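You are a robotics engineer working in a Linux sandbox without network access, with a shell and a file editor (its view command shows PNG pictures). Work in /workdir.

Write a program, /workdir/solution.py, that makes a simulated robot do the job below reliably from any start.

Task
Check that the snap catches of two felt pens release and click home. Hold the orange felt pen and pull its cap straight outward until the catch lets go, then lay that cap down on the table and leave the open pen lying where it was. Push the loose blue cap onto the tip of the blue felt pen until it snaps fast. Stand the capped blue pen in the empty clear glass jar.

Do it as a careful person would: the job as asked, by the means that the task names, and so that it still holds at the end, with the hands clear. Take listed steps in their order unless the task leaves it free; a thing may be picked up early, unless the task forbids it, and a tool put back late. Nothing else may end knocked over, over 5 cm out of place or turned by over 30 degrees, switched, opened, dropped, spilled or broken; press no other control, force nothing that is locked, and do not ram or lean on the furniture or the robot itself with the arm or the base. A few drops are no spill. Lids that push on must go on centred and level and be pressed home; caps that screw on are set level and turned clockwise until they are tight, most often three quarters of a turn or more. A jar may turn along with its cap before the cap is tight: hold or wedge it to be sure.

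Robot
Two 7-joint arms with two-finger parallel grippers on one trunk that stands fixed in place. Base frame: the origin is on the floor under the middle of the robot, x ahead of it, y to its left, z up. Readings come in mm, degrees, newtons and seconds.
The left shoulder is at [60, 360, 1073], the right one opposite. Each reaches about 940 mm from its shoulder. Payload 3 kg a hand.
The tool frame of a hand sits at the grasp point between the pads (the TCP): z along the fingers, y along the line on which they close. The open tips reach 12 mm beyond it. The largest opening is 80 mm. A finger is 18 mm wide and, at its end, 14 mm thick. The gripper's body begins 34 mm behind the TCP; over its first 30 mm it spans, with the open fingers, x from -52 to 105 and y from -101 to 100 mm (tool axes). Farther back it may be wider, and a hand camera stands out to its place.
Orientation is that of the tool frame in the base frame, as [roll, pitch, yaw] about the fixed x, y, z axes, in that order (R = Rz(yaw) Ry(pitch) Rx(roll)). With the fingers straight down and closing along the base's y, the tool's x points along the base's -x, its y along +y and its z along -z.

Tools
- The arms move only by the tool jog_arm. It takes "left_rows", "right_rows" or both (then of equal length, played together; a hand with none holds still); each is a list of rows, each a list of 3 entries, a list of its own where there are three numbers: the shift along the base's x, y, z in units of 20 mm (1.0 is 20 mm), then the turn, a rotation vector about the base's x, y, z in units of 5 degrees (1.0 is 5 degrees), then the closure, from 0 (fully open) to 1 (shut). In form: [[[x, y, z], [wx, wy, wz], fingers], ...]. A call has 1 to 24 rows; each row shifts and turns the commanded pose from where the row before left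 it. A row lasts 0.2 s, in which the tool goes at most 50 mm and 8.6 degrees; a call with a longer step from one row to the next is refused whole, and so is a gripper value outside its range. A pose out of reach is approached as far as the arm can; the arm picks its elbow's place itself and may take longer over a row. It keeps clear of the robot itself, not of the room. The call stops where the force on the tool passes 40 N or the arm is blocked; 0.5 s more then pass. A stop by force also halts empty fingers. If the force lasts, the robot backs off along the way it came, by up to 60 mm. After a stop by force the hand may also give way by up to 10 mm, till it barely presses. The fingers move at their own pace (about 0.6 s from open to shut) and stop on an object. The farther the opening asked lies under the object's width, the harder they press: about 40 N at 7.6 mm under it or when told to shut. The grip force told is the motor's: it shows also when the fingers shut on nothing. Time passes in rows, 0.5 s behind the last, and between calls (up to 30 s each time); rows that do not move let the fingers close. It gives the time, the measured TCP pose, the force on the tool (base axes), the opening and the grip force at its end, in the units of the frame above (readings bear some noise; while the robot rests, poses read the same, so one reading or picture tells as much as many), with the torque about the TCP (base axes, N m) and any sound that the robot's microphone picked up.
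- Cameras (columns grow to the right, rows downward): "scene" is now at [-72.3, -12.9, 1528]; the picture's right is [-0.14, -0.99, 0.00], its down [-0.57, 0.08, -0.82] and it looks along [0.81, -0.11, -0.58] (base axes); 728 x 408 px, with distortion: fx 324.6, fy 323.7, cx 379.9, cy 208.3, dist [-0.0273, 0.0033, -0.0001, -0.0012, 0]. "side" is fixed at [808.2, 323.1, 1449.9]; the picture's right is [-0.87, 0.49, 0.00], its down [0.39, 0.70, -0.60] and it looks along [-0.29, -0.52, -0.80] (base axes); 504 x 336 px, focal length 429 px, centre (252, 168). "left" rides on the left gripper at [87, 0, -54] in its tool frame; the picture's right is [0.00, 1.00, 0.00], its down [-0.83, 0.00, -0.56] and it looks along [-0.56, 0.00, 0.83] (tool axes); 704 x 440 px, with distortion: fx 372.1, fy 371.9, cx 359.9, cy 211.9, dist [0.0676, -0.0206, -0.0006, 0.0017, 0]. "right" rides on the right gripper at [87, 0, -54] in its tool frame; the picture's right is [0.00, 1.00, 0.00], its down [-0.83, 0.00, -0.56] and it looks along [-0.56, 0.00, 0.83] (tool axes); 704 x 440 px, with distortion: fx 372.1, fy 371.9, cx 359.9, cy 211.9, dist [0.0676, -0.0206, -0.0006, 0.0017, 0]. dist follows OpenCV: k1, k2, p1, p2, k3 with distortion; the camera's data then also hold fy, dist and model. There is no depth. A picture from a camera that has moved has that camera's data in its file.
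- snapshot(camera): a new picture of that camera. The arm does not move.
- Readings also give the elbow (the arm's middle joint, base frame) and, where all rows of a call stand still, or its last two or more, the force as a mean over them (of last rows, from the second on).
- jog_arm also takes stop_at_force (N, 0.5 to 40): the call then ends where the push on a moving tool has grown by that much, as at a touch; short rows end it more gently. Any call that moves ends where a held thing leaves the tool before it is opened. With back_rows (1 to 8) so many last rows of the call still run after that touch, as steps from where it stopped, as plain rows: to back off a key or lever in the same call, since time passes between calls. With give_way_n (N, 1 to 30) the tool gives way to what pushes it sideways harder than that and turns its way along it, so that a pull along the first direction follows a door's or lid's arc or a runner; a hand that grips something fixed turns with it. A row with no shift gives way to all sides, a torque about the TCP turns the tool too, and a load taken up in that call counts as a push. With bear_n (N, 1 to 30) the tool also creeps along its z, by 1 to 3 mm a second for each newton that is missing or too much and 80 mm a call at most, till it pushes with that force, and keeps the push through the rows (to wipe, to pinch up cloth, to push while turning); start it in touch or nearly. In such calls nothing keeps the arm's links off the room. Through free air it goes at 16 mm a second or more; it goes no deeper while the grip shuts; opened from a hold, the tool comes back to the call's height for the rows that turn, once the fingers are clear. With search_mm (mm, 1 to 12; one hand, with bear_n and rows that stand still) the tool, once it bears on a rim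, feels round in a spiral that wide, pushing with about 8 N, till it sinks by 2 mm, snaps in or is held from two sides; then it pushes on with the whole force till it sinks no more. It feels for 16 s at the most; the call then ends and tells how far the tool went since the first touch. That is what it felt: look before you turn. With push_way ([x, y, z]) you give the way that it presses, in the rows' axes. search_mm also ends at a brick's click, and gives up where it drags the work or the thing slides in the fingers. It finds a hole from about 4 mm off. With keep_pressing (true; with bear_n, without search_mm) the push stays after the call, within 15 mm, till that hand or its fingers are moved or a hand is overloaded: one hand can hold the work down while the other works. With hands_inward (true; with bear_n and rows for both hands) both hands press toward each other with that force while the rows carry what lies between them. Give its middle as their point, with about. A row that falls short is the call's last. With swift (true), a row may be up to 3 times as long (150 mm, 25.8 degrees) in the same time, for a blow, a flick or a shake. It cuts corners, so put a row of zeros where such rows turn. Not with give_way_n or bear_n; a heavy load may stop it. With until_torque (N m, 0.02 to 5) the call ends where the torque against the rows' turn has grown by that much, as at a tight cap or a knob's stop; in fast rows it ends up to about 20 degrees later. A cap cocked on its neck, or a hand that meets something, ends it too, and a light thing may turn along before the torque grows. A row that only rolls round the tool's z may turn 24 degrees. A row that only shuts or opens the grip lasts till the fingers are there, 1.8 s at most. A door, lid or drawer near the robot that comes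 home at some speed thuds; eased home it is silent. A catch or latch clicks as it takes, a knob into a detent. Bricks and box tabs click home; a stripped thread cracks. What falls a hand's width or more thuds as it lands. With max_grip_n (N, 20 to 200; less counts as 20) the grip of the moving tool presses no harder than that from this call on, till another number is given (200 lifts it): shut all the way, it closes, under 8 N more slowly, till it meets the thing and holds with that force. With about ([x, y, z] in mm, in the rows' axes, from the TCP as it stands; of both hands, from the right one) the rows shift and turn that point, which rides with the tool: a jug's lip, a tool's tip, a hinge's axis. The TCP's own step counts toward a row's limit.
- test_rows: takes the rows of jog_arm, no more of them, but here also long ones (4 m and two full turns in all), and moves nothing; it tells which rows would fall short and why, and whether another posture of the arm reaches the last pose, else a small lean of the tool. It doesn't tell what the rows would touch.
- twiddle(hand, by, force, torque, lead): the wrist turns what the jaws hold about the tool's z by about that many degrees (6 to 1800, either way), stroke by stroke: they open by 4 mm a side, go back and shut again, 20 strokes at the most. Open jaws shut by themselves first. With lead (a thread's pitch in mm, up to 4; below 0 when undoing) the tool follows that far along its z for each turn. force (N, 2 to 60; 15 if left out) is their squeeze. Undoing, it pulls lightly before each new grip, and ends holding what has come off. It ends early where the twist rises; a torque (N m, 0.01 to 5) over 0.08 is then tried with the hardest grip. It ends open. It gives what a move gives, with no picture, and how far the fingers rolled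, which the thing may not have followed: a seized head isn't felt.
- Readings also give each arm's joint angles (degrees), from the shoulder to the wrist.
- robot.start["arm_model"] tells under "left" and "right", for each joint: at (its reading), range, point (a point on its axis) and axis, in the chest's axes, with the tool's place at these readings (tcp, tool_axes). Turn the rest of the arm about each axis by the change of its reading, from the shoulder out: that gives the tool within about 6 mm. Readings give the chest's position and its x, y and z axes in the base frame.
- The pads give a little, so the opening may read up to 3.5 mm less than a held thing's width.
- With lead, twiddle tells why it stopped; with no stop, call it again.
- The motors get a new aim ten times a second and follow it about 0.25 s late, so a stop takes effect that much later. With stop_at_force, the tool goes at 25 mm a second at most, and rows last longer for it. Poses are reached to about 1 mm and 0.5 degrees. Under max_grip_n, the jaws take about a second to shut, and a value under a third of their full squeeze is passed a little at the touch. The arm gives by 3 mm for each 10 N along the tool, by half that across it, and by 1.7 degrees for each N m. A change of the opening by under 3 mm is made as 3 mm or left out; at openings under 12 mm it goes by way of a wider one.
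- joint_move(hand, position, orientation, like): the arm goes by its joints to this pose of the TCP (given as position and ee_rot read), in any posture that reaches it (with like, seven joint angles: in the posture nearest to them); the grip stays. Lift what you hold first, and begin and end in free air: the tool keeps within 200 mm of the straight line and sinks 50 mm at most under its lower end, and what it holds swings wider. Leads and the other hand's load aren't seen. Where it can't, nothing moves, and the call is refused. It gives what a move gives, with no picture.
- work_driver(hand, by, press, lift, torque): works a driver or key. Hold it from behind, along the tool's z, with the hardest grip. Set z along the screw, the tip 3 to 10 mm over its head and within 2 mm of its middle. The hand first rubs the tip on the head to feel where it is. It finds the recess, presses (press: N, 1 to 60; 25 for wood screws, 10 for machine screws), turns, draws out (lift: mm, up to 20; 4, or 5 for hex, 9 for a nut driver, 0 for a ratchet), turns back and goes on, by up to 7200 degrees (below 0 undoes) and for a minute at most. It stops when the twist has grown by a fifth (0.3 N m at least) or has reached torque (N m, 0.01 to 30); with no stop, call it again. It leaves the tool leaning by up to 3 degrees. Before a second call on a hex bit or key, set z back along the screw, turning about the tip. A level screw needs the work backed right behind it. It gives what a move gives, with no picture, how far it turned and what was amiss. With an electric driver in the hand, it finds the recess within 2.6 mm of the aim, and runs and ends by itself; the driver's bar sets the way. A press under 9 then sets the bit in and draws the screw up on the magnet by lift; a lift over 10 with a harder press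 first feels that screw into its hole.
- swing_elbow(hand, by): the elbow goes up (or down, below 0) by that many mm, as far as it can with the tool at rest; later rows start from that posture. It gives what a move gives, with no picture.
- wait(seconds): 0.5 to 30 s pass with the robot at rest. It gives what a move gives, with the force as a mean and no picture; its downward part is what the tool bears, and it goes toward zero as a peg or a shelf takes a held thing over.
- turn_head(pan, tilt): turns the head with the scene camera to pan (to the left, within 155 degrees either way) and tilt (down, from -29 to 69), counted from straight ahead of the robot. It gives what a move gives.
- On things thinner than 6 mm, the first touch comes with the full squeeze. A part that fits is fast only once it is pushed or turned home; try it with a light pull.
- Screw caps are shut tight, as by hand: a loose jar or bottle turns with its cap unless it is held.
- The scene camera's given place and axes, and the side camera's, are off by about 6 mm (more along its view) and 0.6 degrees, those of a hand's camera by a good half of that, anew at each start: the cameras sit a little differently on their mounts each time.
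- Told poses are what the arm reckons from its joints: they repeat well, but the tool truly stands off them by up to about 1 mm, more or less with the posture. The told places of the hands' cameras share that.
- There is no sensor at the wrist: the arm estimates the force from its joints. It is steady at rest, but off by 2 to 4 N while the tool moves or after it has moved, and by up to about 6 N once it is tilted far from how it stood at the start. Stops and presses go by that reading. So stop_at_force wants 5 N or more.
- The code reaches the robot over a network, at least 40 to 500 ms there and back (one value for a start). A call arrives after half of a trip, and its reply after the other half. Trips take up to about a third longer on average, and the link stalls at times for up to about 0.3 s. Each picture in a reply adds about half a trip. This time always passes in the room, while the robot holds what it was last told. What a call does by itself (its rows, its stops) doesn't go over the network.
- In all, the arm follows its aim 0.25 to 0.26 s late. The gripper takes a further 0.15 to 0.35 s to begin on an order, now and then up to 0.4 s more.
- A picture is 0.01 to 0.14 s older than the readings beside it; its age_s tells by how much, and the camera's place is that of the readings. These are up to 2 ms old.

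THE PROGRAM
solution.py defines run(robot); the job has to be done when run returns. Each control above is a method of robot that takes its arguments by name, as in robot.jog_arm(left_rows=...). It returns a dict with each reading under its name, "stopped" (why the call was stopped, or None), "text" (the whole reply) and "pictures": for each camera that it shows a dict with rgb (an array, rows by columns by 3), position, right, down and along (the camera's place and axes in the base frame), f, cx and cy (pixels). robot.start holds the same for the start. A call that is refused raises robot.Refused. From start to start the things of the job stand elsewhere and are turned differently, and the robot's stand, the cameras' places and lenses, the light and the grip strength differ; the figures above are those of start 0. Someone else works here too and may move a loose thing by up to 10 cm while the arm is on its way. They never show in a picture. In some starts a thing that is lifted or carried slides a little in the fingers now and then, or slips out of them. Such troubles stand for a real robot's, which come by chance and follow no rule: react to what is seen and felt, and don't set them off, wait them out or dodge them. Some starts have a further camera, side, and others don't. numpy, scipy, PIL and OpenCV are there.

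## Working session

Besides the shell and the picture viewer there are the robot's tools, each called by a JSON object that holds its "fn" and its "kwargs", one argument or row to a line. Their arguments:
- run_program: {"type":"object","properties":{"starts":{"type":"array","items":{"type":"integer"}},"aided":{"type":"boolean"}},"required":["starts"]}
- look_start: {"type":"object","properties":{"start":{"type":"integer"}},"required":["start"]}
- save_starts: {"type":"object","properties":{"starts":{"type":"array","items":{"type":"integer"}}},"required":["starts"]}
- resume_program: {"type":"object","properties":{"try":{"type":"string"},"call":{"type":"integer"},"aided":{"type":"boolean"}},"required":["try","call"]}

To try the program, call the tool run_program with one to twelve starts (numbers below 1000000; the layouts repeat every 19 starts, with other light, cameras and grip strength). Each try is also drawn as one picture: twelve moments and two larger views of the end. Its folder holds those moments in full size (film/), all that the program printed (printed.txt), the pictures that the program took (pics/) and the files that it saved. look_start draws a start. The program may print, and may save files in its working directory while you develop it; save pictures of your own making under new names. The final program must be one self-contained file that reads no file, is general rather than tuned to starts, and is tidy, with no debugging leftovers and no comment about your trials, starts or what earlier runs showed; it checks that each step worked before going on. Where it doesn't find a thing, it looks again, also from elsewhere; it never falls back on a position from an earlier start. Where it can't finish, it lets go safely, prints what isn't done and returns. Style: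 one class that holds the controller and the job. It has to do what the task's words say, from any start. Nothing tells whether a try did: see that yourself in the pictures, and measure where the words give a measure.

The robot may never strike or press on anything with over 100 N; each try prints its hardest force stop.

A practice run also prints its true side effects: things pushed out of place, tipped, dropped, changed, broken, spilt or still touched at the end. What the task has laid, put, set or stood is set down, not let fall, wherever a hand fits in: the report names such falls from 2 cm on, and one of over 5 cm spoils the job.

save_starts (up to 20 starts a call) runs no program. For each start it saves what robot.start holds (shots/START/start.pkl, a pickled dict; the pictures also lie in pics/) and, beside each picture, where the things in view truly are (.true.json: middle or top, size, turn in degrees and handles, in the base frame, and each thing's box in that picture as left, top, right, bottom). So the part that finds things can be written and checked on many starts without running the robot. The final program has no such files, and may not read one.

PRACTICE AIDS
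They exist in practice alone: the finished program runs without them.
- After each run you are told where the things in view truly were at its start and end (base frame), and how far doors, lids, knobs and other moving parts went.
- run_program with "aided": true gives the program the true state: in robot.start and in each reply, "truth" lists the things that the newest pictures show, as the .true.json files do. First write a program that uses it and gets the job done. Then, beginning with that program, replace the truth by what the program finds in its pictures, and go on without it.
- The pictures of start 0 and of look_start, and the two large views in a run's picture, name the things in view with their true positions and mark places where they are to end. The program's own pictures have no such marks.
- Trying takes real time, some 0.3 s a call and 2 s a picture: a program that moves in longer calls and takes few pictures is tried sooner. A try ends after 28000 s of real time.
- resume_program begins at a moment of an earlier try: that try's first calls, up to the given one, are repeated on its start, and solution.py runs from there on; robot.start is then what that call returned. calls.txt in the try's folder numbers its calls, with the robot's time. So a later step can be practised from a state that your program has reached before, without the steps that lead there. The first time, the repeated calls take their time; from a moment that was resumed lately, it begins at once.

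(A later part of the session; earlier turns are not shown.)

```bash
cd /workdir; ls; wc -l src/*.py; cat src/a_head.py src/b_init.py
```

```text
base.py
build.sh
c1.py
clean.py
d1.py
d2.py
d3.py
ds.py
e_gone.py
e_load.py
e_there.py
ed1.py
exp.py
f1.py
f2.py
f3.py
lk.py
m.png
m1.png
m2.png
m3.png
mock.py
mont.py
o1.txt
o2.txt
ov.py
pics
q1.py
runs
shots
show.py
solution.py
src
src_v1
src_v2
start0
sub.py
summ.py
t1.py
t2.py
t3.py
t4.py
t5.py
tab.py
v0.py
v1.py
  195 src/a_head.py
   76 src/b_init.py
  336 src/c_see.py
  208 src/d_move.py
  381 src/e_hands.py
  221 src/f_job.py
   64 src/z_dev.py
 1481 total
"""Uncap the orange felt pen, cap the blue one and stand it in the glass jar.

Lengths are in mm, angles in degrees, forces in N. A pose is a 4 x 4 matrix. The frame of a
pen or cap lies where the cap's mouth meets the barrel, with z toward the tip and the cap's
closed end. The jar's frame lies on the table under its middle. A step that fails raises
RuntimeError; the job then frees the hands, looks again and goes on from what it finds.
"""
import contextlib
import itertools
from types import SimpleNamespace

import cv2
import numpy as np
from scipy.ndimage import map_coordinates, minimum_filter
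from scipy.spatial.transform import Rotation

UP = np.array([0.0, 0.0, 1.0])
FINGERS_DOWN = np.diag([-1.0, 1.0, -1.0])
HANDS = ("left", "right")
OTHER = {"left": "right", "right": "left"}
SIDE = {"left": 1.0, "right": -1.0}

# The arm: the wrist's offsets from the TCP and its greatest usable distance from the shoulder.
WRIST_BACK, WRIST_OFFSET, WRIST_REACH = 207.0, 88.0, 705.0
# The pose of a hand's camera in the tool frame.
MOUNT = np.array([[0.0, -0.8271, -0.5621, 86.6],
                  [1.0, 0.0, 0.0, 0.0],
                  [0.0, -0.5621, 0.8271, -53.0],
                  [0.0, 0.0, 0.0, 1.0]])

# The hand as boxes (low corner, high corner) in the tool frame; a finger's y counts from its pad.
CAMERA_BOX = ((72, -17, -86), (106, 17, -48))
BODY_BOXES = (((-19, -102, -64), (19, 102, -34)), ((-27, -102, -100), (27, 102, -64)),
              ((-53, -17, -80), (-19, 17, -41)), ((19, -6, -100), (72, 6, -70)),
              ((-62, -62, -250), (62, 62, -102)))
FINGER_BOXES = (((-10.5, 8, -34), (10.5, 27, -6)), ((-8.5, 0, -6), (8.5, 14.5, 12)))
# Light-to-dark edges of a finger: from, to, the way to the dark side, number of samples.
FINGER_EDGES = (((8.8, 9.35, -4.5), (8.8, 9.35, 6), (0, -1, 0), 6),
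                ((7, 8.55, -6), (-8, 8.55, -6), (0, -1, 0), 6),
                ((8.8, 14.25, -4.5), (8.8, 14.25, 6), (0, 1, 0), 3),
                ((8.8, 11.5, 9.05), (8.8, 12.8, 9.05), (0, 0, 1), 2),
                ((8.8, 7, -6.1), (8.8, 1, -6.1), (0, 0, 1), 4))
READY_OPENING = 38.0

# Stretches of each shape along its axis: from, to, radius at both ends, whether it is coloured.
BARREL = ((-95.5, -88, 5.7, 7, False), (-88, -74, 7, 7, False), (-74, -62.5, 7, 7, True),
          (-62.5, 0, 7, 7, False))
TIP = ((0, 9, 5.9, 5.9, True), (9, 21.5, 5.9, 2.6, True), (21.5, 32, 2.6, 1, True))
CAP = ((0, 39, 7.9, 7.9, True),)
SHAPES = {"open": BARREL + TIP, "capped": BARREL + CAP, "cap": CAP}
# Places on the axis at which a shape's colours are compared with their surroundings.
PROBES = {"open": (-88, -80, -68, -56, -42, -26, -7, 5, 12),
          "capped": (-88, -80, -68, -56, -42, -26, -7, 7, 19, 31),
          "cap": (6, 15, 24, 33)}
PEN_END, TIP_END, CAP_LENGTH = -95.5, 32.0, 39.0
JAR_OUTER, JAR_INNER, JAR_HEIGHT, JAR_FLOOR = 36.0, 32.0, 85.0, 4.0

# Ways to hold a thing: places on its axis, the best of them, leans and the best lean.
# Lean 0 takes it from the side, lean 90 end-on from the cap's closed end.
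HOLDS = {"barrel": (range(-82, -11, 7), -44, range(-30, 31, 10), 0),
         "side": ((15, 19, 23, 27), 21, range(-20, 31, 10), 0),
         "side, mouth in view": ((19, 23, 27), 23, range(-20, 31, 10), 10),
         "end": ((28,), 28, range(40, 91, 10), 90)}
HOPELESS = 30.0
# Ways round things: back along the fingers, up over the higher end, out to the hand's own side.
DETOURS = ((0, None, 0), (0, 0, 0), (60, None, 0), (0, 60, 0), (60, 60, 0), (0, 0, 120), (60, 60, 120),
           (0, 140, 0), (120, 140, 0), (120, 140, 200))
TOUCH, PRESS_LIMIT = 7.0, 33.0
SETBACKS = 16

# Where the hands look from: ahead of the middle of the work, to their side, up, and tipped back.
VANTAGES = ((-110, 130, 260, 0), (-70, -60, 280, 0), (0, 200, 300, 0), (-150, 280, 300, 20),
            (-120, -170, 300, 15), (-40, 330, 340, 10), (-260, 100, 300, 20))
TONES = {"blue": 0, "orange": 1, "white": 2}
TABLE_HEIGHTS = (600.0, 880.0)
HOLLOW = 0.87  # a cap's mouth is darker than this share of its rim's brightness
GRID = 4  # pixels between the rays of a picture's coarse grid


def unit(vectors):
    return vectors / np.maximum(np.linalg.norm(vectors, axis=-1, keepdims=True), 1e-9)


def across(vectors, axes):
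    """The part of each vector that is square to its unit axis."""
    return vectors - np.sum(vectors * axes, axis=-1, keepdims=True) * axes


def turn(axis, degrees):
    """Rotation matrices about one axis, shaped like the angles."""
    vectors = np.multiply.outer(np.asarray(degrees, float), np.asarray(axis, float))
    matrices = Rotation.from_rotvec(vectors.reshape(-1, 3), degrees=True).as_matrix()
    return matrices.reshape(vectors.shape + (3,))


def swing(start, end):
    """The smallest rotation that takes one unit vector to another."""
    normal = np.cross(start, end)
    return turn(unit(normal), np.degrees(np.arctan2(np.linalg.norm(normal), start @ end)))


def pose_of(rotation=np.eye(3), position=(0.0, 0.0, 0.0)):
    poses = np.zeros(np.broadcast_shapes(np.shape(rotation)[:-2], np.shape(position)[:-1]) + (4, 4))
    poses[..., :3, :3], poses[..., :3, 3], poses[..., 3, 3] = rotation, position, 1.0
    return poses


def shifted(poses, shift):
    return pose_of(poses[..., :3, :3], poses[..., :3, 3] + shift)


def along(distance):
    """The pose that lies so far along z."""
    return pose_of(position=np.multiply.outer(distance, UP))


def carry(poses, points):
    """Points of a frame, as seen from the frame that the poses are given in."""
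    return np.atleast_2d(points) @ np.swapaxes(poses[..., :3, :3], -1, -2) + poses[..., None, :3, 3]


def lying(position, heading):
    """The pose of a thing whose axis lies level, with x down."""
    return pose_of(turn(UP, heading) @ turn((0, 1, 0), 90), position)


def reversed_cap(pose):
    """The pose of a lying cap with its ends swapped."""
    return pose @ along(CAP_LENGTH) @ pose_of(turn((1, 0, 0), 180))


def combinations(*values):
    return np.array(list(itertools.product(*values)), float).T


def outward(limit, step):
    """Evenly spaced values around zero, the smallest first."""
    return sorted(range(-limit, limit + 1, step), key=abs)


def leg(start, end):
    """The shift and the rotation vector that lead from one pose to another."""
    rotation = Rotation.from_matrix(end[:3, :3] @ start[:3, :3].T)
    return np.concatenate([end[:3, 3] - start[:3, 3], rotation.as_rotvec(degrees=True)])


def blend(start, end, long_way):
    """Poses from one to another: z swings the short way while the tool rolls about it."""
    tilt = Rotation.from_matrix(swing(start[:3, 2], end[:3, 2])).as_rotvec(degrees=True)
    rest = (turn(tilt, 1.0) @ start[:3, :3]).T @ end[:3, :3]
    roll = np.degrees(np.arctan2(rest[1, 0], rest[0, 0]))
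    roll -= np.copysign(360, roll) * long_way
    shares = np.linspace(0, 1, int(max(abs(roll), np.linalg.norm(tilt)) / 39) + 2)
    return pose_of(turn(tilt, shares) @ start[:3, :3] @ turn(UP, roll * shares),
                   start[:3, 3] + np.outer(shares, end[:3, 3] - start[:3, 3]))


def follow(pose, legs):
    """Closely spaced poses along legs."""
    poses = [pose]
    for shift, twist in np.reshape(legs, (-1, 2, 3)):
        count = int(max(np.linalg.norm(shift) / 12, np.linalg.norm(twist) / 5)) + 1
        shares = np.linspace(0, 1, count + 1)[1:]
        poses.extend(pose_of(turn(twist, shares) @ poses[-1][:3, :3],
                             poses[-1][:3, 3] + np.outer(shares, shift)))
    return np.array(poses)


def sphere_gap(poses, boxes, spheres):
    """The least gap between boxes that ride on each pose and fixed spheres."""
    local, gaps = carry(np.linalg.inv(poses), spheres[:, :3]), np.inf
    for low, high in boxes:
        outside = np.maximum(np.maximum(low - local, local - high), 0)
        distances = np.linalg.norm(outside, axis=-1) - spheres[:, 3]
        gaps = np.minimum(gaps, distances.min(axis=-1, initial=np.inf))
    return gaps


def box_gap(poses, boxes, fixed):
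    """A lower bound of the gap between boxes that ride on each pose and fixed boxes."""
    own = np.swapaxes(poses[..., :3, :3], -1, -2)
    crossed = unit(np.cross(np.eye(3)[:, None], own[..., None, :, :])).reshape(own.shape[:-2] + (9, 3))
    axes = np.swapaxes(np.concatenate([np.broadcast_to(np.eye(3), own.shape), own, crossed], -2), -1, -2)
    centres = carry(poses, boxes.mean(axis=1)) @ axes
    extents = (boxes[:, 1] - boxes[:, 0]) / 2 @ np.abs(own @ axes)
    gaps = np.inf
    for low, high in fixed:
        apart = np.abs(centres - ((high + low) / 2 @ axes)[..., None, :]) - extents
        apart -= ((high - low) / 2 @ np.abs(axes))[..., None, :]
        gaps = np.minimum(gaps, apart.max(axis=-1).min(axis=-1))
    return gaps


class PenJob:
    """Controller for the two arms and the job that they do."""

    def __init__(self, robot):
        self.robot = robot
        self.pose, self.reading, self.sounds = {}, None, ""
        self.note(robot.start)
        chest = pose_of(np.transpose(robot.start["chest axes"]), robot.start["chest position"])
        self.shoulder = {hand: carry(chest, robot.start["arm_model"][hand]["point"][1])[0]
                         for hand in HANDS}
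        self.closure = {hand: max(0.0, 1 - self.opening(hand) / 80) for hand in HANDS}
        self.postures = {hand: list(robot.start[f"{hand}_joint angles"]) for hand in HANDS}
        self.stuck, self.dead_ends = None, []
        self.mount = dict.fromkeys(HANDS, MOUNT)
        self.load = dict.fromkeys(HANDS)
        self.random = np.random.default_rng(0)
        self.table = min(self.pose[hand][2, 3] for hand in HANDS) - 150
        self.middle = self.home = None
        self.views, self.far_end = [], HOLLOW
        self.things = {
            name: SimpleNamespace(name=name, colour=colour, shape=shape, pose=None, hold=None,
                                  found=False, placed=False)
            for name, colour, shape in (("jar", "white", "jar"),
                                        ("orange pen", "orange", "capped"), ("blue pen", "blue", "open"),
                                        ("orange cap", "orange", "cap"), ("blue cap", "blue", "cap"))}

    # ------------------------------------------------------------------ what is known

    def note(self, reading):
        self.reading = reading
        self.sounds += str(reading.get("heard") or "")
        for hand in HANDS:
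            rotation = Rotation.from_euler("xyz", reading[f"{hand}_ee_rot"], degrees=True)
            self.pose[hand] = pose_of(rotation.as_matrix(), reading[f"{hand}_position"])

    def opening(self, hand):
        return self.reading[f"{hand}_opening"]

    def holder(self, thing):
        return next((hand for hand in HANDS if self.load[hand] is thing), None)

    def held_pose(self, hand):
        return self.pose[hand] @ np.linalg.inv(self.load[hand].hold)

    def unite(self, pen, cap, keeper):
        """Takes note that a cap is on its pen; the hand on one of the two, the keeper, has both."""
        hand = self.holder(keeper) or self.holder(pen) or self.holder(cap)
        if hand:
            pen.hold = self.load[hand].hold
        pen.shape, self.load = "capped", {each: pen if each == hand else None for each in HANDS}

    def resting(self):
        """The things that are neither in a hand nor part of a capped pen."""
        return [thing for thing in self.things.values() if not self.holder(thing)
                and (thing.shape != "cap" or self.things[f"{thing.colour} pen"].shape == "open")]

    @staticmethod
    def boxes(opening):
        """The hand's boxes: the camera first, the two fingertips last."""
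        fingers = [np.sort((np.array(box) + (0, opening / 2, 0)) * (1, side, 1), axis=0)
                   for box in FINGER_BOXES for side in (1, -1)]
        return np.array([CAMERA_BOX, *BODY_BOXES, *fingers], float)

    def spheres(self, thing, pose):
        """A thing as spheres: x, y, z and radius."""
        if thing.shape == "jar":
            ring = turn(UP, np.arange(0, 360, 10))[..., 0] * (JAR_OUTER - 2)
            points = np.vstack([ring + height * UP for height in (8, 33, 58, JAR_HEIGHT - 2)])
            return np.column_stack([carry(pose, points), np.full(len(points), 2.5)])
        stretches = SHAPES[thing.shape]
        places = np.arange(stretches[0][0] + 5, stretches[-1][1] - 2, 6.0)
        return np.column_stack([carry(pose, np.outer(places, UP)), self.radius(thing.shape, places)[0]])

    def cargo(self, hand):
        """The spheres of what a hand holds, in its tool frame."""
        thing = self.load[hand]
        return self.spheres(thing, np.linalg.inv(thing.hold)) if thing else np.empty((0, 4))
```

```bash
cd /workdir; cat src/d_move.py
```

```text
    # ------------------------------------------------------------------ judging poses

    def wrist(self, hand, poses):
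        """The wrist's distance from the shoulder, its bend, and its roll from the range's middle."""
        x, z = poses[..., :3, 0], poses[..., :3, 2]
        arm = poses[..., :3, 3] - WRIST_BACK * z - self.shoulder[hand]
        arm = arm - WRIST_OFFSET * unit(across(arm, z))
        forearm = unit(unit(arm) - 0.25 * UP)
        zero = -across(forearm, z)
        roll = np.arctan2(np.sum(np.cross(zero, x) * z, axis=-1), np.sum(zero * x, axis=-1))
        return (np.linalg.norm(arm, axis=-1),
                np.degrees(np.arccos(np.clip(np.sum(forearm * z, axis=-1), -1, 1))),
                (225 - SIDE[hand] * np.degrees(roll)) % 360 - 180)

    def strain(self, hand, poses):
        """How awkward each pose is for the arm; infinite where it is out of reach."""
        distance, bend, roll = self.wrist(hand, poses)
        lean = np.degrees(np.arccos(np.clip(-poses[..., 2, 2], -1, 1)))
        crossing = -SIDE[hand] * (poses[..., 1, 3] - WRIST_BACK * poses[..., 1, 2])
        excess = ((distance - 640) / 45, (330 - distance) / 50, (np.abs(roll) - 90) / 35,
                  (40 - bend) / 15, lean / 45, (lean - 55) / 12, (crossing + 40) / 100)
        cost = sum(np.maximum(each, 0) ** 2 for each in excess)
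        return np.where((distance < WRIST_REACH) & (np.abs(roll) < 155), cost, np.inf)

    def apart(self, hand, relative, opening):
        """The gap between the hands and their loads, for this hand's poses in the other's frame."""
        other = OTHER[hand]
        own, theirs = self.boxes(opening), self.boxes(self.opening(other))
        parts = slice(-4 if self.load[hand] and self.load[other] else None)  # loads may be joined
        return np.minimum.reduce([box_gap(relative, own, theirs),
                                  sphere_gap(relative, own[parts], self.cargo(other)),
                                  sphere_gap(np.linalg.inv(relative), theirs[parts], self.cargo(hand))])

    def room(self, hand, poses, opening, extra=np.empty((0, 4))):
        """The gap that a hand and its load leave to the table's things and the hand to the table."""
        boxes, cargo = self.boxes(opening), self.cargo(hand)
        obstacles = np.vstack([extra] + [self.spheres(thing, thing.pose)
                                         for thing in self.resting() if thing.found])
        tilt = poses[..., None, 2, :3]
        lowest = np.minimum(tilt * boxes[:, 0], tilt * boxes[:, 1]).sum(axis=-1)
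        lowest[..., -4:] += 12  # the fingers are meant to come down to the table
        gaps = np.minimum(lowest.min(axis=-1) + poses[..., 2, 3] - self.table,
                          sphere_gap(poses, boxes, obstacles))
        for sphere in cargo[::2]:
            distances = np.linalg.norm(carry(poses, sphere[:3]) - obstacles[:, :3], axis=-1)
            gaps = np.minimum(gaps, (distances - obstacles[:, 3]).min(axis=-1, initial=np.inf) - sphere[3])
        return gaps

    def clearance(self, hand, poses, opening):
        other, cargo = self.pose[OTHER[hand]], self.cargo(OTHER[hand])
        cargo[:, :3] = carry(other, cargo[:, :3])
        return np.minimum(self.room(hand, poses, opening, cargo),
                          self.apart(hand, np.linalg.inv(other) @ poses, opening))

    @staticmethod
    def tightness(gaps):
        """The cost of passing something so closely."""
        costs = (np.maximum(22 - gaps, 0) / 8) ** 2 + np.maximum(7 - gaps, 0) ** 2
        return np.where(gaps > 2, costs, np.inf)

    def path_costs(self, hand, paths, gauge):
        """The cost of short paths of poses by the arm's strain and by the gaps that a gauge finds."""
        costs = self.strain(hand, paths).max(axis=-1)
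        usable = np.isfinite(costs)
        costs[usable] += self.tightness(gauge(hand, paths[usable], READY_OPENING).min(axis=-1))
        return costs

    # ------------------------------------------------------------------ moving

    def row(self, hand, step):
        return [(step[:3] / 20).tolist(), (step[3:] / 5).tolist(), self.closure[hand]]

    def command(self, control, **arguments):
        try:
            return control(**arguments)
        except self.robot.Refused as refusal:
            raise RuntimeError(f"a call was refused: {refusal}") from refusal

    def drive(self, hand, legs, pace=40.0, **options):
        """Moves a hand along legs, pace mm to a row. Returns whether an expected touch ended it."""
        rows = []
        for before, step in zip(legs[:1] + legs, legs):
            if rows and unit(before) @ unit(step) < 0.8:
                rows.append(self.row(hand, np.zeros(6)))
            count = int(max(np.linalg.norm(step[:3]) / pace, np.linalg.norm(step[3:]) / 8)) + 1
            rows += [self.row(hand, step / count)] * count
        for first in range(0, len(rows), 24):
            self.note(self.command(self.robot.jog_arm, **{f"{hand}_rows": rows[first:first + 24]},
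                                   **options))
            self.check_loads()
            if self.reading["stopped"]:
                if "stop_at_force" not in options:
                    raise RuntimeError(f"the {hand} arm stopped: {self.reading['stopped']}")
                return True
        return False

    def check_loads(self):
        for hand, thing in self.load.items():
            if thing and not 9 < self.opening(hand) < 20:
                thing.pose, thing.found, self.load[hand] = self.held_pose(hand), False, None
                raise RuntimeError(f"the {thing.name} slipped out of the {hand} hand")

    def move(self, hand, pose, **options):
        return self.drive(hand, [leg(self.pose[hand], pose)], **options)

    def shift(self, hand, shift, **options):
        return self.drive(hand, [np.concatenate([shift, np.zeros(3)])], **options)

    def set_fingers(self, hand, opening):
        closure = 1 - opening / 80
        if closure != self.closure[hand]:
            self.closure[hand] = closure
            self.drive(hand, [np.zeros(6)])

    def reachable(self, hand, legs):
        reply = self.command(self.robot.test_rows, **{f"{hand}_rows": [self.row(hand, step)
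                                                                       for step in legs]})
        return "every row is in reach" in reply["text"]

    def is_clear(self, hand, legs):
        """Whether a way keeps off everything and leaves the wrist within its range of roll."""
        poses = follow(self.pose[hand], legs)
        if np.abs(np.diff(self.wrist(hand, poses)[2])).max() > 150:
            return False
        gaps = self.clearance(hand, poses, self.opening(hand))
        if self.load[hand]:
            heights = carry(poses, self.cargo(hand)[:, :3])[..., 2].min(axis=-1) - self.table
            gaps = np.minimum(gaps, heights - 10)
        ends = [gaps[end] - 2 + 0.2 * np.linalg.norm(poses[:, :3, 3] - poses[end, :3, 3], axis=1)
                for end in (0, -1)]
        return np.all(gaps >= np.minimum(np.minimum(*ends), 20))

    def ways(self, hand, goal):
        """Lists of legs to a pose: the straight one, then ever wider ones, turning either way round."""
        start = self.pose[hand]
        for back, rise, out in DETOURS:
            ends = [start @ along(-back), goal @ along(-back)]
            top = max(end[2, 3] for end in ends) + (rise or 0)
            high = [shifted(end, (0, SIDE[hand] * out, 0 if rise is None else top - end[2, 3]))
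                    for end in ends]
            for long_way in (False, True):
                stops = [start, ends[0], *blend(*high, long_way), ends[1], goal]
                legs = [leg(*pair) for pair in zip(stops, stops[1:])]
                yield [step for step in legs if np.abs(step).max() > 0.1] or legs[:1]

    def route(self, hand, path):
        """Legs to a path's first pose, from where the arm can follow the rest of it; else None."""
        rest = [leg(*pair) for pair in zip(path, path[1:])]
        clear = (legs for legs in self.ways(hand, path[0]) if self.is_clear(hand, legs))
        return next((legs for legs in itertools.islice(clear, 3) if self.reachable(hand, legs + rest)), None)

    def travel(self, hand, paths, costs, purpose):
        """Takes a hand to the start of the cheapest path that it can follow; returns its index."""
        costs = np.where(costs < costs.min() + 20, costs, np.inf)
        for _ in range(10):
            best = int(np.argmin(costs))
            if not np.isfinite(costs[best]):
                break
            legs = self.route(hand, paths[best])
            if legs is not None:
                self.drive(hand, legs)
                return best
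            costs += 3 * (np.abs(paths[:, 0, :3, :3] - paths[best, 0, :3, :3]).max(axis=(1, 2)) < 0.3)
            costs[best] = np.inf
        self.stuck = hand
        self.dead_ends.append((hand, purpose))
        raise RuntimeError(f"the {hand} hand found no way {purpose}")

    def go_near(self, hand, position, tip=0.0):
        """Takes a hand, fingers down or tipped back, to a free place at or near a position."""
        back, out, up, yaw = combinations((0, 60, 120, 200, -60, -120), (0, 70), (0, 60, 130), (0, -30, 30))
        poses = pose_of(turn(UP, yaw) @ turn((0, 1, 0), tip) @ FINGERS_DOWN,
                        position + np.column_stack([-back, SIDE[hand] * out, up]))
        costs = self.path_costs(hand, poses[:, None], self.clearance)
        costs += (np.abs(back) + out + up + np.abs(yaw)) / 25
        self.travel(hand, poses[:, None], costs, "to a free place")
        self.raise_elbow(hand)

    def raise_elbow(self, hand):
        """Brings an elbow that has wandered sideways back up."""
        arm = unit(carry(self.pose[hand], -WRIST_BACK * UP)[0] - self.shoulder[hand])
        elbow = across(self.reading[f"{hand}_elbow"] - self.shoulder[hand], arm)
        if unit(elbow) @ unit(across(UP, arm)) < 0.8:
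            self.note(self.command(self.robot.swing_elbow, hand=hand, by=250))
            self.check_loads()

    def make_way(self, hand, tool):
        """Moves a hand aside unless it is well clear of a pose at which the other one is to work."""
        side, middle = SIDE[hand], self.middle
        edge = (side * (carry(tool, np.outer((0, -WRIST_BACK), UP)) - middle)[:, 1]).max()
        out = min(edge + 290, 400 if self.load[hand] else 520)
        if side * (self.pose[hand][1, 3] - middle[1]) < out - 40 or self.pose[hand][2, 2] > -0.7:
            self.go_near(hand, middle + (-20, side * out, 90 if self.load[hand] else 180))

    def disentangle(self, hand):
        """Parts the hands without turning them; then one arm takes up its first posture again."""
        other, perch = OTHER[hand], self.middle + (-60, SIDE[hand] * 220, 280)
        aside = [np.array([0, SIDE[other] * 70, 20, 0, 0, 0.0])]
        if (SIDE[other] * (self.pose[other][1, 3] - self.middle[1]) < 380
                and self.is_clear(other, aside) and self.reachable(other, aside)):
            self.drive(other, aside)
        shares = combinations((1, 0), (1, 0.5, 0), (1, 0.7)).T
        poses = shifted(self.pose[hand], shares * (perch - self.pose[hand][:3, 3]))
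        self.travel(hand, poses[:, None], -shares.sum(axis=1), "up from the table")
        self.note(self.command(self.robot.joint_move, hand=hand, position=perch.tolist(),
                               orientation=[180, 0, 180], like=self.postures[hand]))
        self.check_loads()
```

```bash
cd /workdir; cat src/e_hands.py
```

```text
    # ------------------------------------------------------------------ keeping track of things

    def find_table(self):
        """Sweeps the hands over their reach till a pen shows; its size tells the table's height."""
        height = max(self.pose[hand][2, 3] for hand in HANDS) + 40
        for stop in (None, (430, 170, 25), (620, 170, 10), (430, 430, 25), (620, 430, 10)):
            views = []
            for hand in HANDS:
                if stop:
                    self.go_near(hand, np.array([stop[0], SIDE[hand] * stop[1], height]), stop[2])
                self.calibrate(hand, self.look(hand))
                views.append(self.look(hand))
            for pen in (self.things["orange pen"], self.things["blue pen"]):
                score, pose = self.detect(views, pen, np.arange(*TABLE_HEIGHTS, 22.0), 30)
                if score > 0.75:
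                    self.table = pose[2, 3] - 7
                    self.middle = carry(pose, -32 * UP)[0] - 7 * UP
                    self.middle[1] -= np.clip(self.middle[1], -150, 150)
                    return
        raise RuntimeError("no felt pen is in sight")

    def survey(self, things):
        """Finds things on the table with the empty hands' cameras, from as many places as it takes."""
        hands = [hand for hand in HANDS if not self.load[hand]]
        if not hands:
            return
        if len(hands) == 1:
            self.make_way(OTHER[hands[0]], pose_of(position=self.middle))
        for thing in things:
            thing.found = thing.found and thing.shape == "jar"  # the jar stays in the arms' way
        self.views = []
        for number, (ahead, out, up, tip) in enumerate(VANTAGES):
            if out < 0 and len(hands) > 1:
                continue
            for hand in sorted(hands, key=lambda each: SIDE[each] * self.pose[each][1, 3]):
                offset = np.array([ahead, SIDE[hand] * out, up]) + self.random.uniform(-15, 15, 3)
                self.go_near(hand, self.middle + offset, tip)
                self.views.append(self.look(hand))
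            things = [thing for thing in things if not self.search(thing, wary=number < 4)]
            if not things:
                return

    def search(self, thing, wary):
        """Looks for a thing in the newest pictures. If wary, a cap has to show from two sides."""
        views = self.views[-4:]
        if thing.name == "blue pen" and thing.shape == "capped" and self.things["jar"].found:
            thing.placed = thing.found = self.stands_in_jar(views, thing)
            if thing.placed:
                return True
        score, pose = self.detect(views, thing, [self.table], 4)
        if score < 0.62:
            return False
        if thing.shape == "cap":
            sights = np.array([unit(view.eye - pose[:3, 3]) for view in views
                               if self.likeness(view, thing, pose)[1] > 0.3])
            if wary and (sights @ sights.T).min() > 0.97:
                return False
            if thing.pose is not None and abs(pose[2, 2]) < 0.5 and pose[:3, 2] @ thing.pose[:3, 2] < 0:
                pose = reversed_cap(pose)
        thing.pose, thing.found = self.settle(views, thing, pose, 4)[0], True
        return True

    def is_there(self, view, thing):
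        """Whether a picture shows a thing about where it is thought to rest; updates its pose."""
        slack = 1.5 if thing.shape in ("cap", "jar") else 5.0
        nearby = shifted(thing.pose, combinations(outward(18, 3), outward(18, 3), [0]).T)
        for pose in nearby[[0, np.argmax(np.prod(self.likeness(view, thing, nearby), axis=0))]]:
            pose, _ = self.settle([view], thing, pose, slack, reach=9)
            pose, _ = self.settle([view], thing, pose, slack / 2)
            thing.found = self.rating([view], thing, pose, 0.16) > (0.55 if thing.shape == "cap" else 0.35)
            if thing.found:
                thing.pose = pose
                break
        return thing.found

    def confirm(self, hand, thing):
        """Looks closely at a thing on the table, and at the jar if it is in sight. Returns the view."""
        view, jar = self.look(hand), self.things["jar"]
        if not self.is_there(view, thing):
            raise RuntimeError(f"the {thing.name} is not where it was")
        if thing.shape != "cap":
            self.table = self.middle[2] = thing.pose[2, 3] - (7.7 if thing.shape == "capped" else 7.0)
            for other in self.resting():
                if other.found and other is not thing and other.pose[2, 3] < self.table + 30:
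                    other.pose[2, 3] = self.table + 7.5 * (abs(other.pose[2, 2]) < 0.5)
        if jar.found:
            pose, _ = self.settle([view], jar, jar.pose, 1, reach=8)
            if self.rating([view], jar, pose) > 0.5:
                jar.pose = pose
        return view

    def track(self, view, thing, poses, penalties, spread, pivot):
        """The fit that starts from the first of some poses, unless a likely other is clearly better."""
        scores = np.prod(self.likeness(view, thing, poses), axis=0)
        likeliest = np.argsort(penalties - scores / max(scores.max(), 1e-6))[:4]
        best, bar = (poses[0], 0.0), 0.3
        for index in (0, *likeliest):
            pose, _ = self.refine([view], thing, poses[index], spread, 5.0, pivot)
            pose, support = self.refine([view], thing, pose, np.divide(spread, 2), 1.0, pivot)
            if support - penalties[index] > bar:
                best, bar = (pose, support), support - penalties[index] + 0.04
        return best

    def inspect_load(self, hand, view=None):
        """Measures how a thing sits in the fingers, where it may have slid or swung."""
        thing = self.load[hand]
        x, z, swung = combinations(outward(18, 3), outward(9, 3) + [12, 15, 18, 21], outward(30, 6))
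        slips = pose_of(turn((0, 1, 0), swung), np.column_stack([x, 0 * x, z]))
        view = view or self.look(hand)
        pose, support = self.track(view, thing, self.pose[hand] @ slips @ np.linalg.inv(thing.hold),
                                   np.hypot(x, z) / 150 + np.abs(swung) / 100, (4, 0.6, 4, 0.6, 4),
                                   thing.hold[2, 3])
        thing.hold = np.linalg.inv(pose) @ self.pose[hand]
        return support

    def sight(self, hand, view):
        """Where this hand's camera sees the other hand's load; the arms' own reckonings differ."""
        thing = self.load[OTHER[hand]]
        shifts = combinations(*[outward(12, 3)] * 3).T
        pose, support = self.track(view, thing, shifted(self.held_pose(OTHER[hand]), shifts),
                                   np.linalg.norm(shifts, axis=1) / 100, (4, 4, 4, 1, 1), 0.0)
        if support < 0.4:
            raise RuntimeError(f"the {hand} hand's camera can't make out the {thing.name}")
        return pose

    # ------------------------------------------------------------------ taking and leaving things

    @staticmethod
    def holds(*kinds):
        """Tool poses in a thing's frame, closing along its y, and their costs; later kinds cost more."""
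        holds, costs = [], []
        for rank, kind in enumerate(kinds):
            places, best_place, leans, best_lean = HOLDS[kind]
            place, lean, flip = combinations(places, leans, (180, 0))
            sine, cosine = np.abs(np.sin(np.radians(lean))), np.cos(np.radians(lean))
            depth, ease = (2 + 0 * lean, 45) if kind == "end" else (12 - (5.2 - 8.5 * sine) / cosine, 14)
            holds.append(along(place) @ pose_of(turn((0, 1, 0), lean + 90) @ turn(UP, flip))
                         @ along(-depth))
            poor_view = {"barrel": flip == 0, "side": 0, "side, mouth in view": HOPELESS * (flip != 0),
                         "end": (flip != 0) * (np.maximum(80 - lean, 0) / 8) ** 2}[kind]
            costs.append(((place - best_place) / 20) ** 2 + ((lean - best_lean) / ease) ** 2
                         + poor_view + 8 * rank)
        return np.concatenate(holds), np.concatenate(costs)

    def errand_costs(self, hand, holds, goals):
        """What it costs to bring a thing, held in each way, to the best of some poses."""
        if goals is None:
            return np.zeros(len(holds))
        tools = goals[0] @ holds[:, None]
        costs = self.strain(hand, tools) + goals[1]
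        chosen = np.arange(len(holds))[:, None], np.argsort(costs, axis=1)[:, :3000 // len(holds)]
        costs = costs[chosen] + self.tightness(self.room(hand, tools[chosen], READY_OPENING))
        return np.minimum(costs.min(axis=1), HOPELESS)

    def capping_costs(self, holds):
        """How tight it is for the other hand to push a cap on a pen that is held in each way."""
        ends, costs = self.holds("end")
        tools = pose_of(turn(UP, np.arange(0, 360, 30))) @ ends[np.argmin(costs)]
        gaps = box_gap(np.linalg.inv(holds)[..., None, :, :] @ tools, self.boxes(16), self.boxes(16))
        return np.minimum(self.tightness(gaps.max(axis=-1) - 5), HOPELESS)

    def choices(self, hand, thing, kinds, rolls, goals, limit=HOPELESS):
        """Holds of some kinds at each roll about the thing's axis: holds, tool poses and costs."""
        holds, costs = self.holds(*kinds)
        costs += np.minimum(self.errand_costs(hand, holds, goals), limit)
        if thing.name == "blue pen" and kinds[0] == "barrel":
            costs += self.capping_costs(holds)
        tools = pose_of(turn(UP, rolls))[:, None] @ holds
        return np.tile(holds, (len(rolls), 1, 1)), tools.reshape(-1, 4, 4), np.tile(costs, len(rolls))

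    def grasps(self, hand, thing, goals=None):
        """The choices for taking a thing off the table."""
        if not thing.found:
            raise RuntimeError(f"the {thing.name} was not found")
        kinds, rolls = {"cap": ["side"], "capped": ["barrel", "side"], "open": ["barrel"]}[thing.shape], [0]
        if abs(thing.pose[2, 2]) > 0.5:
            kinds, rolls = ["end"], np.arange(0, 360, 15)
        elif thing.name == "blue cap":
            kinds = ["side, mouth in view"]
        holds, tools, costs = self.choices(hand, thing, kinds, rolls, goals)
        paths = (thing.pose @ tools)[:, None] @ along([-100.0, -45.0, -20.0, 0.0])
        return holds, tools, costs + self.path_costs(hand, paths, self.room)

    def grasp_cost(self, hand, thing, goals=None):
        if self.holder(thing):
            return 0.0 if self.load[hand] is thing else np.inf
        if self.load[hand]:
            return np.inf
        failures = self.dead_ends.count((hand, f"to the {thing.name}"))
        return self.grasps(hand, thing, goals)[2].min() + 15 * failures

    def pick(self, hand, thing, goals=None):
        self.set_fingers(hand, READY_OPENING)
        for heights in ([-100.0, -45.0, 0.0], [-45.0, 0.0]):
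            holds, tools, costs = self.grasps(hand, thing, goals)
            paths = (thing.pose @ tools)[:, None] @ along(heights)
            detour = np.abs(paths[:, 0, :3, :3] - self.pose[hand][:3, :3]).max(axis=(1, 2))
            self.make_way(OTHER[hand], paths[np.argmin(costs), 0])
            best = self.travel(hand, paths, costs + 0.5 * detour, f"to the {thing.name}")
            view = self.confirm(hand, thing)
        if thing.name == "blue cap" and abs(thing.pose[2, 2]) < 0.5:
            self.check_mouth(view, thing)
        self.seize(hand, thing, thing.pose @ tools[best])
        if thing.name == "orange pen" and self.home is None:
            self.home = thing.pose
        thing.hold, self.load[hand], self.far_end = holds[best], thing, HOLLOW
        self.shift(hand, 45 * UP, pace=15)
        self.inspect_load(hand)
        if np.linalg.norm(leg(holds[best], thing.hold)[:3]) > 9:
            self.lower(hand, thing.pose)
            raise RuntimeError(f"the {thing.name} slid in the {hand} hand")

    def seize(self, hand, thing, pose):
        """Closes in on a thing with care and shuts the fingers on it."""
        self.move(hand, pose @ along(-33.0))
        if self.move(hand, pose, pace=4, stop_at_force=TOUCH + 2):
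            if np.linalg.norm(self.pose[hand][:3, 3] - pose[:3, 3]) > 5:
                raise RuntimeError(f"the {hand} hand met something short of the {thing.name}")
            self.shift(hand, -1.2 * pose[:3, 2])
        self.set_fingers(hand, 0.0)
        if not 9 < self.opening(hand) < 20:
            raise RuntimeError(f"the {hand} hand missed the {thing.name}")

    def let_go(self, hand, distance=60.0):
        self.load[hand] = None
        self.set_fingers(hand, READY_OPENING)
        self.move(hand, self.pose[hand] @ along(-distance), pace=15)

    def approach(self, hand, goals, heights):
        """Carries a load to above the best of some poses; returns that pose."""
        thing, (poses, costs) = self.load[hand], goals
        tools = poses @ thing.hold
        paths = shifted(tools[:, None], np.outer(heights, UP))
        costs = costs + self.path_costs(hand, paths, self.room)
        self.make_way(OTHER[hand], tools[np.argmin(costs)])
        return poses[self.travel(hand, paths, costs, f"to set the {thing.name} down")]

    def lower(self, hand, pose):
        """Lowers a load till it is felt to stand at a pose, and lets it go."""
        thing = self.load[hand]
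        goal = pose @ thing.hold
        touched = (self.move(hand, shifted(goal, 7 * UP), pace=4, stop_at_force=TOUCH)
                   or self.move(hand, shifted(goal, -16 * UP), pace=1.2, stop_at_force=TOUCH))
        if not touched or self.pose[hand][2, 3] > goal[2, 3] + 7:
            self.shift(hand, 30 * UP, pace=10)
            raise RuntimeError(f"the {thing.name} did not come to rest at the right height")
        thing.pose, thing.found = pose, True
        self.let_go(hand)

    def put_down(self, hand, goals):
        thing = self.load[hand]
        pose = self.approach(hand, goals, (45.0, 20.0, 0.0))
        self.inspect_load(hand)
        self.move(hand, shifted(pose @ thing.hold, 30 * UP))
        self.lower(hand, pose)
        self.confirm(hand, thing)

    def free_spots(self, thing, anchor):
        """Poses in which a thing would rest on bare table near a point, with their costs."""
        x, y, heading = combinations(outward(60, 20), outward(160, 20), range(0, 360, 30))
        points = np.column_stack([anchor[0] + x, anchor[1] + y, np.full(len(x), self.table)])
        first, last = SHAPES[thing.shape][0][0], SHAPES[thing.shape][-1][1]
        flat = lying(points + 7.5 * UP, heading) @ along(-(first + last) / 2)
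        patches = carry(flat, combinations([7.5], (-20, 0, 20), np.linspace(first - 20, last + 20, 7)).T)
        clutter = np.ones(len(flat))
        for view in self.views:
            rows, columns, seen = self.locate(view, patches)
            shade = view.tones[TONES["white"], rows, columns]
            hue = view.tones[TONES["orange"], rows, columns] / view.level[rows, columns]
            odd = ((np.abs(shade - np.median(shade, axis=1, keepdims=True)) > 30)
                   | (np.abs(hue - np.median(hue)) > 0.11))
            clutter = np.minimum(clutter, (odd | ~seen).mean(axis=1))
        costs = np.hypot(x / 40, y / 80) + 20 * clutter
        pen = self.things["orange pen"]
        if self.home is not None and thing is not pen:
            reserved = self.spheres(pen, self.home)[::2, :2]
            costs[np.linalg.norm(patches[..., None, :2] - reserved, axis=-1).min(axis=(1, 2)) < 22] = np.inf
        if thing.shape != "cap":
            return flat, costs
        return np.concatenate([flat, pose_of(turn(UP, heading), points)]), np.concatenate([costs, costs + 8])

    # ------------------------------------------------------------------ working with both hands

    def meet(self, hand, paths, costs, also=None):
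        """Presents a hand's load to the other hand and brings that one to the start of a path.

        paths: for each choice, the other tool's poses in the frame of the load. also: poses in that
        frame that only have to be clear of the first hand. Returns the index of the choice.
        """
        thing, other = self.load[hand], OTHER[hand]
        opening = self.opening(other) if self.load[other] else READY_OPENING
        every = paths if also is None else np.concatenate([paths, also], axis=1)
        costs = costs + self.tightness(self.apart(other, np.linalg.inv(thing.hold) @ every,
                                                  opening).min(axis=1) + 3)
        choices = np.argsort(costs)[:120]
        station = self.middle + (-10, 0, 130)
        samples = self.random.normal(size=(1500, 6)) * (50, 70, 20, 30, 30, 90)
        for spread in (0.35, 0.15, 0.0):
            tilt = Rotation.from_rotvec(samples[:, 3:] * (1, 1, 0), degrees=True).as_matrix()
            poses = pose_of(tilt @ turn(UP, samples[:, 5]) @ FINGERS_DOWN) @ np.linalg.inv(thing.hold)
            poses[:, :3, 3] = station + samples[:, :3]
            partner = self.strain(other, poses[:, None, None] @ paths[choices][:, [0, -1]]).max(axis=-1)
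            partner += costs[choices]
            totals = (partner.min(axis=1) + self.strain(hand, poses @ thing.hold)
                      + np.sum((samples[:, :3] / (70, 110, 35)) ** 2, axis=1))
            keep = np.argsort(totals)[:150]
            poses, totals, best = poses[keep], totals[keep], choices[partner.argmin(axis=1)[keep]]
            gaps = np.minimum(self.room(hand, poses @ thing.hold, READY_OPENING),
                              self.room(other, poses[:, None] @ paths[best], opening).min(axis=1))
            totals += self.tightness(gaps - 12)
            samples = np.repeat(samples[keep][np.argsort(totals)[:20]], 40, axis=0)
            samples += spread * self.random.normal(size=samples.shape) * (50, 70, 20, 30, 30, 60)
        self.make_way(other, poses[np.argmin(totals)] @ thing.hold)
        self.travel(hand, (poses @ thing.hold)[:, None], totals, "to meet the other")
        if not self.load[other]:
            self.set_fingers(other, READY_OPENING)
        paths = self.held_pose(hand) @ paths
        return self.travel(other, paths, costs + self.path_costs(other, paths, self.room),
                           f"to the {thing.name}")

    def join_hands(self, hand, kind, goals=None, pull=0.0):
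        """The empty hand takes hold of what the given hand holds; returns its hold on that."""
        thing, other = self.load[hand], OTHER[hand]
        holds, tools, costs = self.choices(other, thing, [kind], np.arange(0, 360, 15), goals,
                                           12.0 if pull else HOPELESS)
        paths = np.concatenate([tools[:, None] @ along([-55.0, -25.0, 0.0]),
                                (along(pull) @ tools)[:, None]], axis=1)
        parting = shifted(tools[:, None], np.outer((0,) if pull else (30, 60), thing.hold[:3, 2]))
        best = self.meet(hand, paths, costs, parting)
        planned = self.held_pose(hand)
        self.inspect_load(hand)
        if np.abs(leg(planned, self.held_pose(hand))).max() > 15:
            raise RuntimeError(f"the {thing.name} has shifted in the {hand} hand")
        self.move(other, self.sight(other, self.look(other)) @ tools[best] @ along(-35.0), pace=10)
        self.seize(other, thing, self.sight(other, self.look(other)) @ tools[best])
        return holds[best]

    def hand_over(self, thing, kind, goals=None):
        hand = self.holder(thing)
        thing.hold = self.join_hands(hand, kind, goals)
        self.load[OTHER[hand]] = thing
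        self.let_go(hand)

    def regrip(self, pen, takers, goals=None):
        """Gives a pen a new hold in one of some hands, by way of the table if there is room on it."""
        hand, plans = self.holder(pen), []
        poses, costs = self.free_spots(pen, self.middle)
        easiest = np.argsort(costs + self.strain(hand, poses @ pen.hold))[:700]
        poses, costs = poses[easiest], costs[easiest]
        for taker in takers:
            holds, _, hold_costs = self.choices(taker, pen, ["barrel"], [0], goals)
            best = np.argsort(hold_costs)[:16]
            paths = (poses[:, None] @ holds[best])[:, :, None]
            totals = (self.path_costs(taker, paths, self.room) + hold_costs[best]).min(axis=1)
            spots = poses, costs + totals - min(totals.min(), HOPELESS)
            if self.can_place(hand, pen.hold, spots):
                plans.append((totals.min(), taker, spots))
        if not plans:
            return self.hand_over(pen, "barrel", goals)
        _, taker, spots = min(plans, key=lambda plan: plan[0])
        self.put_down(hand, spots)
        return self.pick(taker, pen, goals)

    def unload(self, hand):
        """Lays what a hand holds on a free part of the table."""
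        thing = self.load[hand]
        spots = self.free_spots(thing, self.middle)
        if thing.shape == "capped" and not self.can_place(hand, thing.hold, spots):
            self.hand_over(thing, "barrel", spots)
        self.put_down(self.holder(thing), spots)

    def fetch(self, thing, goals=None):
        """Takes a thing up with the hand that suits, unless it is held; returns that hand."""
        if not self.holder(thing):
            costs = {hand: self.grasp_cost(hand, thing, goals) for hand in HANDS if not self.load[hand]}
            self.pick(min(costs, key=costs.get), thing, goals)
        return self.holder(thing)

    def can_place(self, hand, holds, goals):
        return self.errand_costs(hand, np.reshape(holds, (-1, 4, 4)), goals).min() < HOPELESS
```

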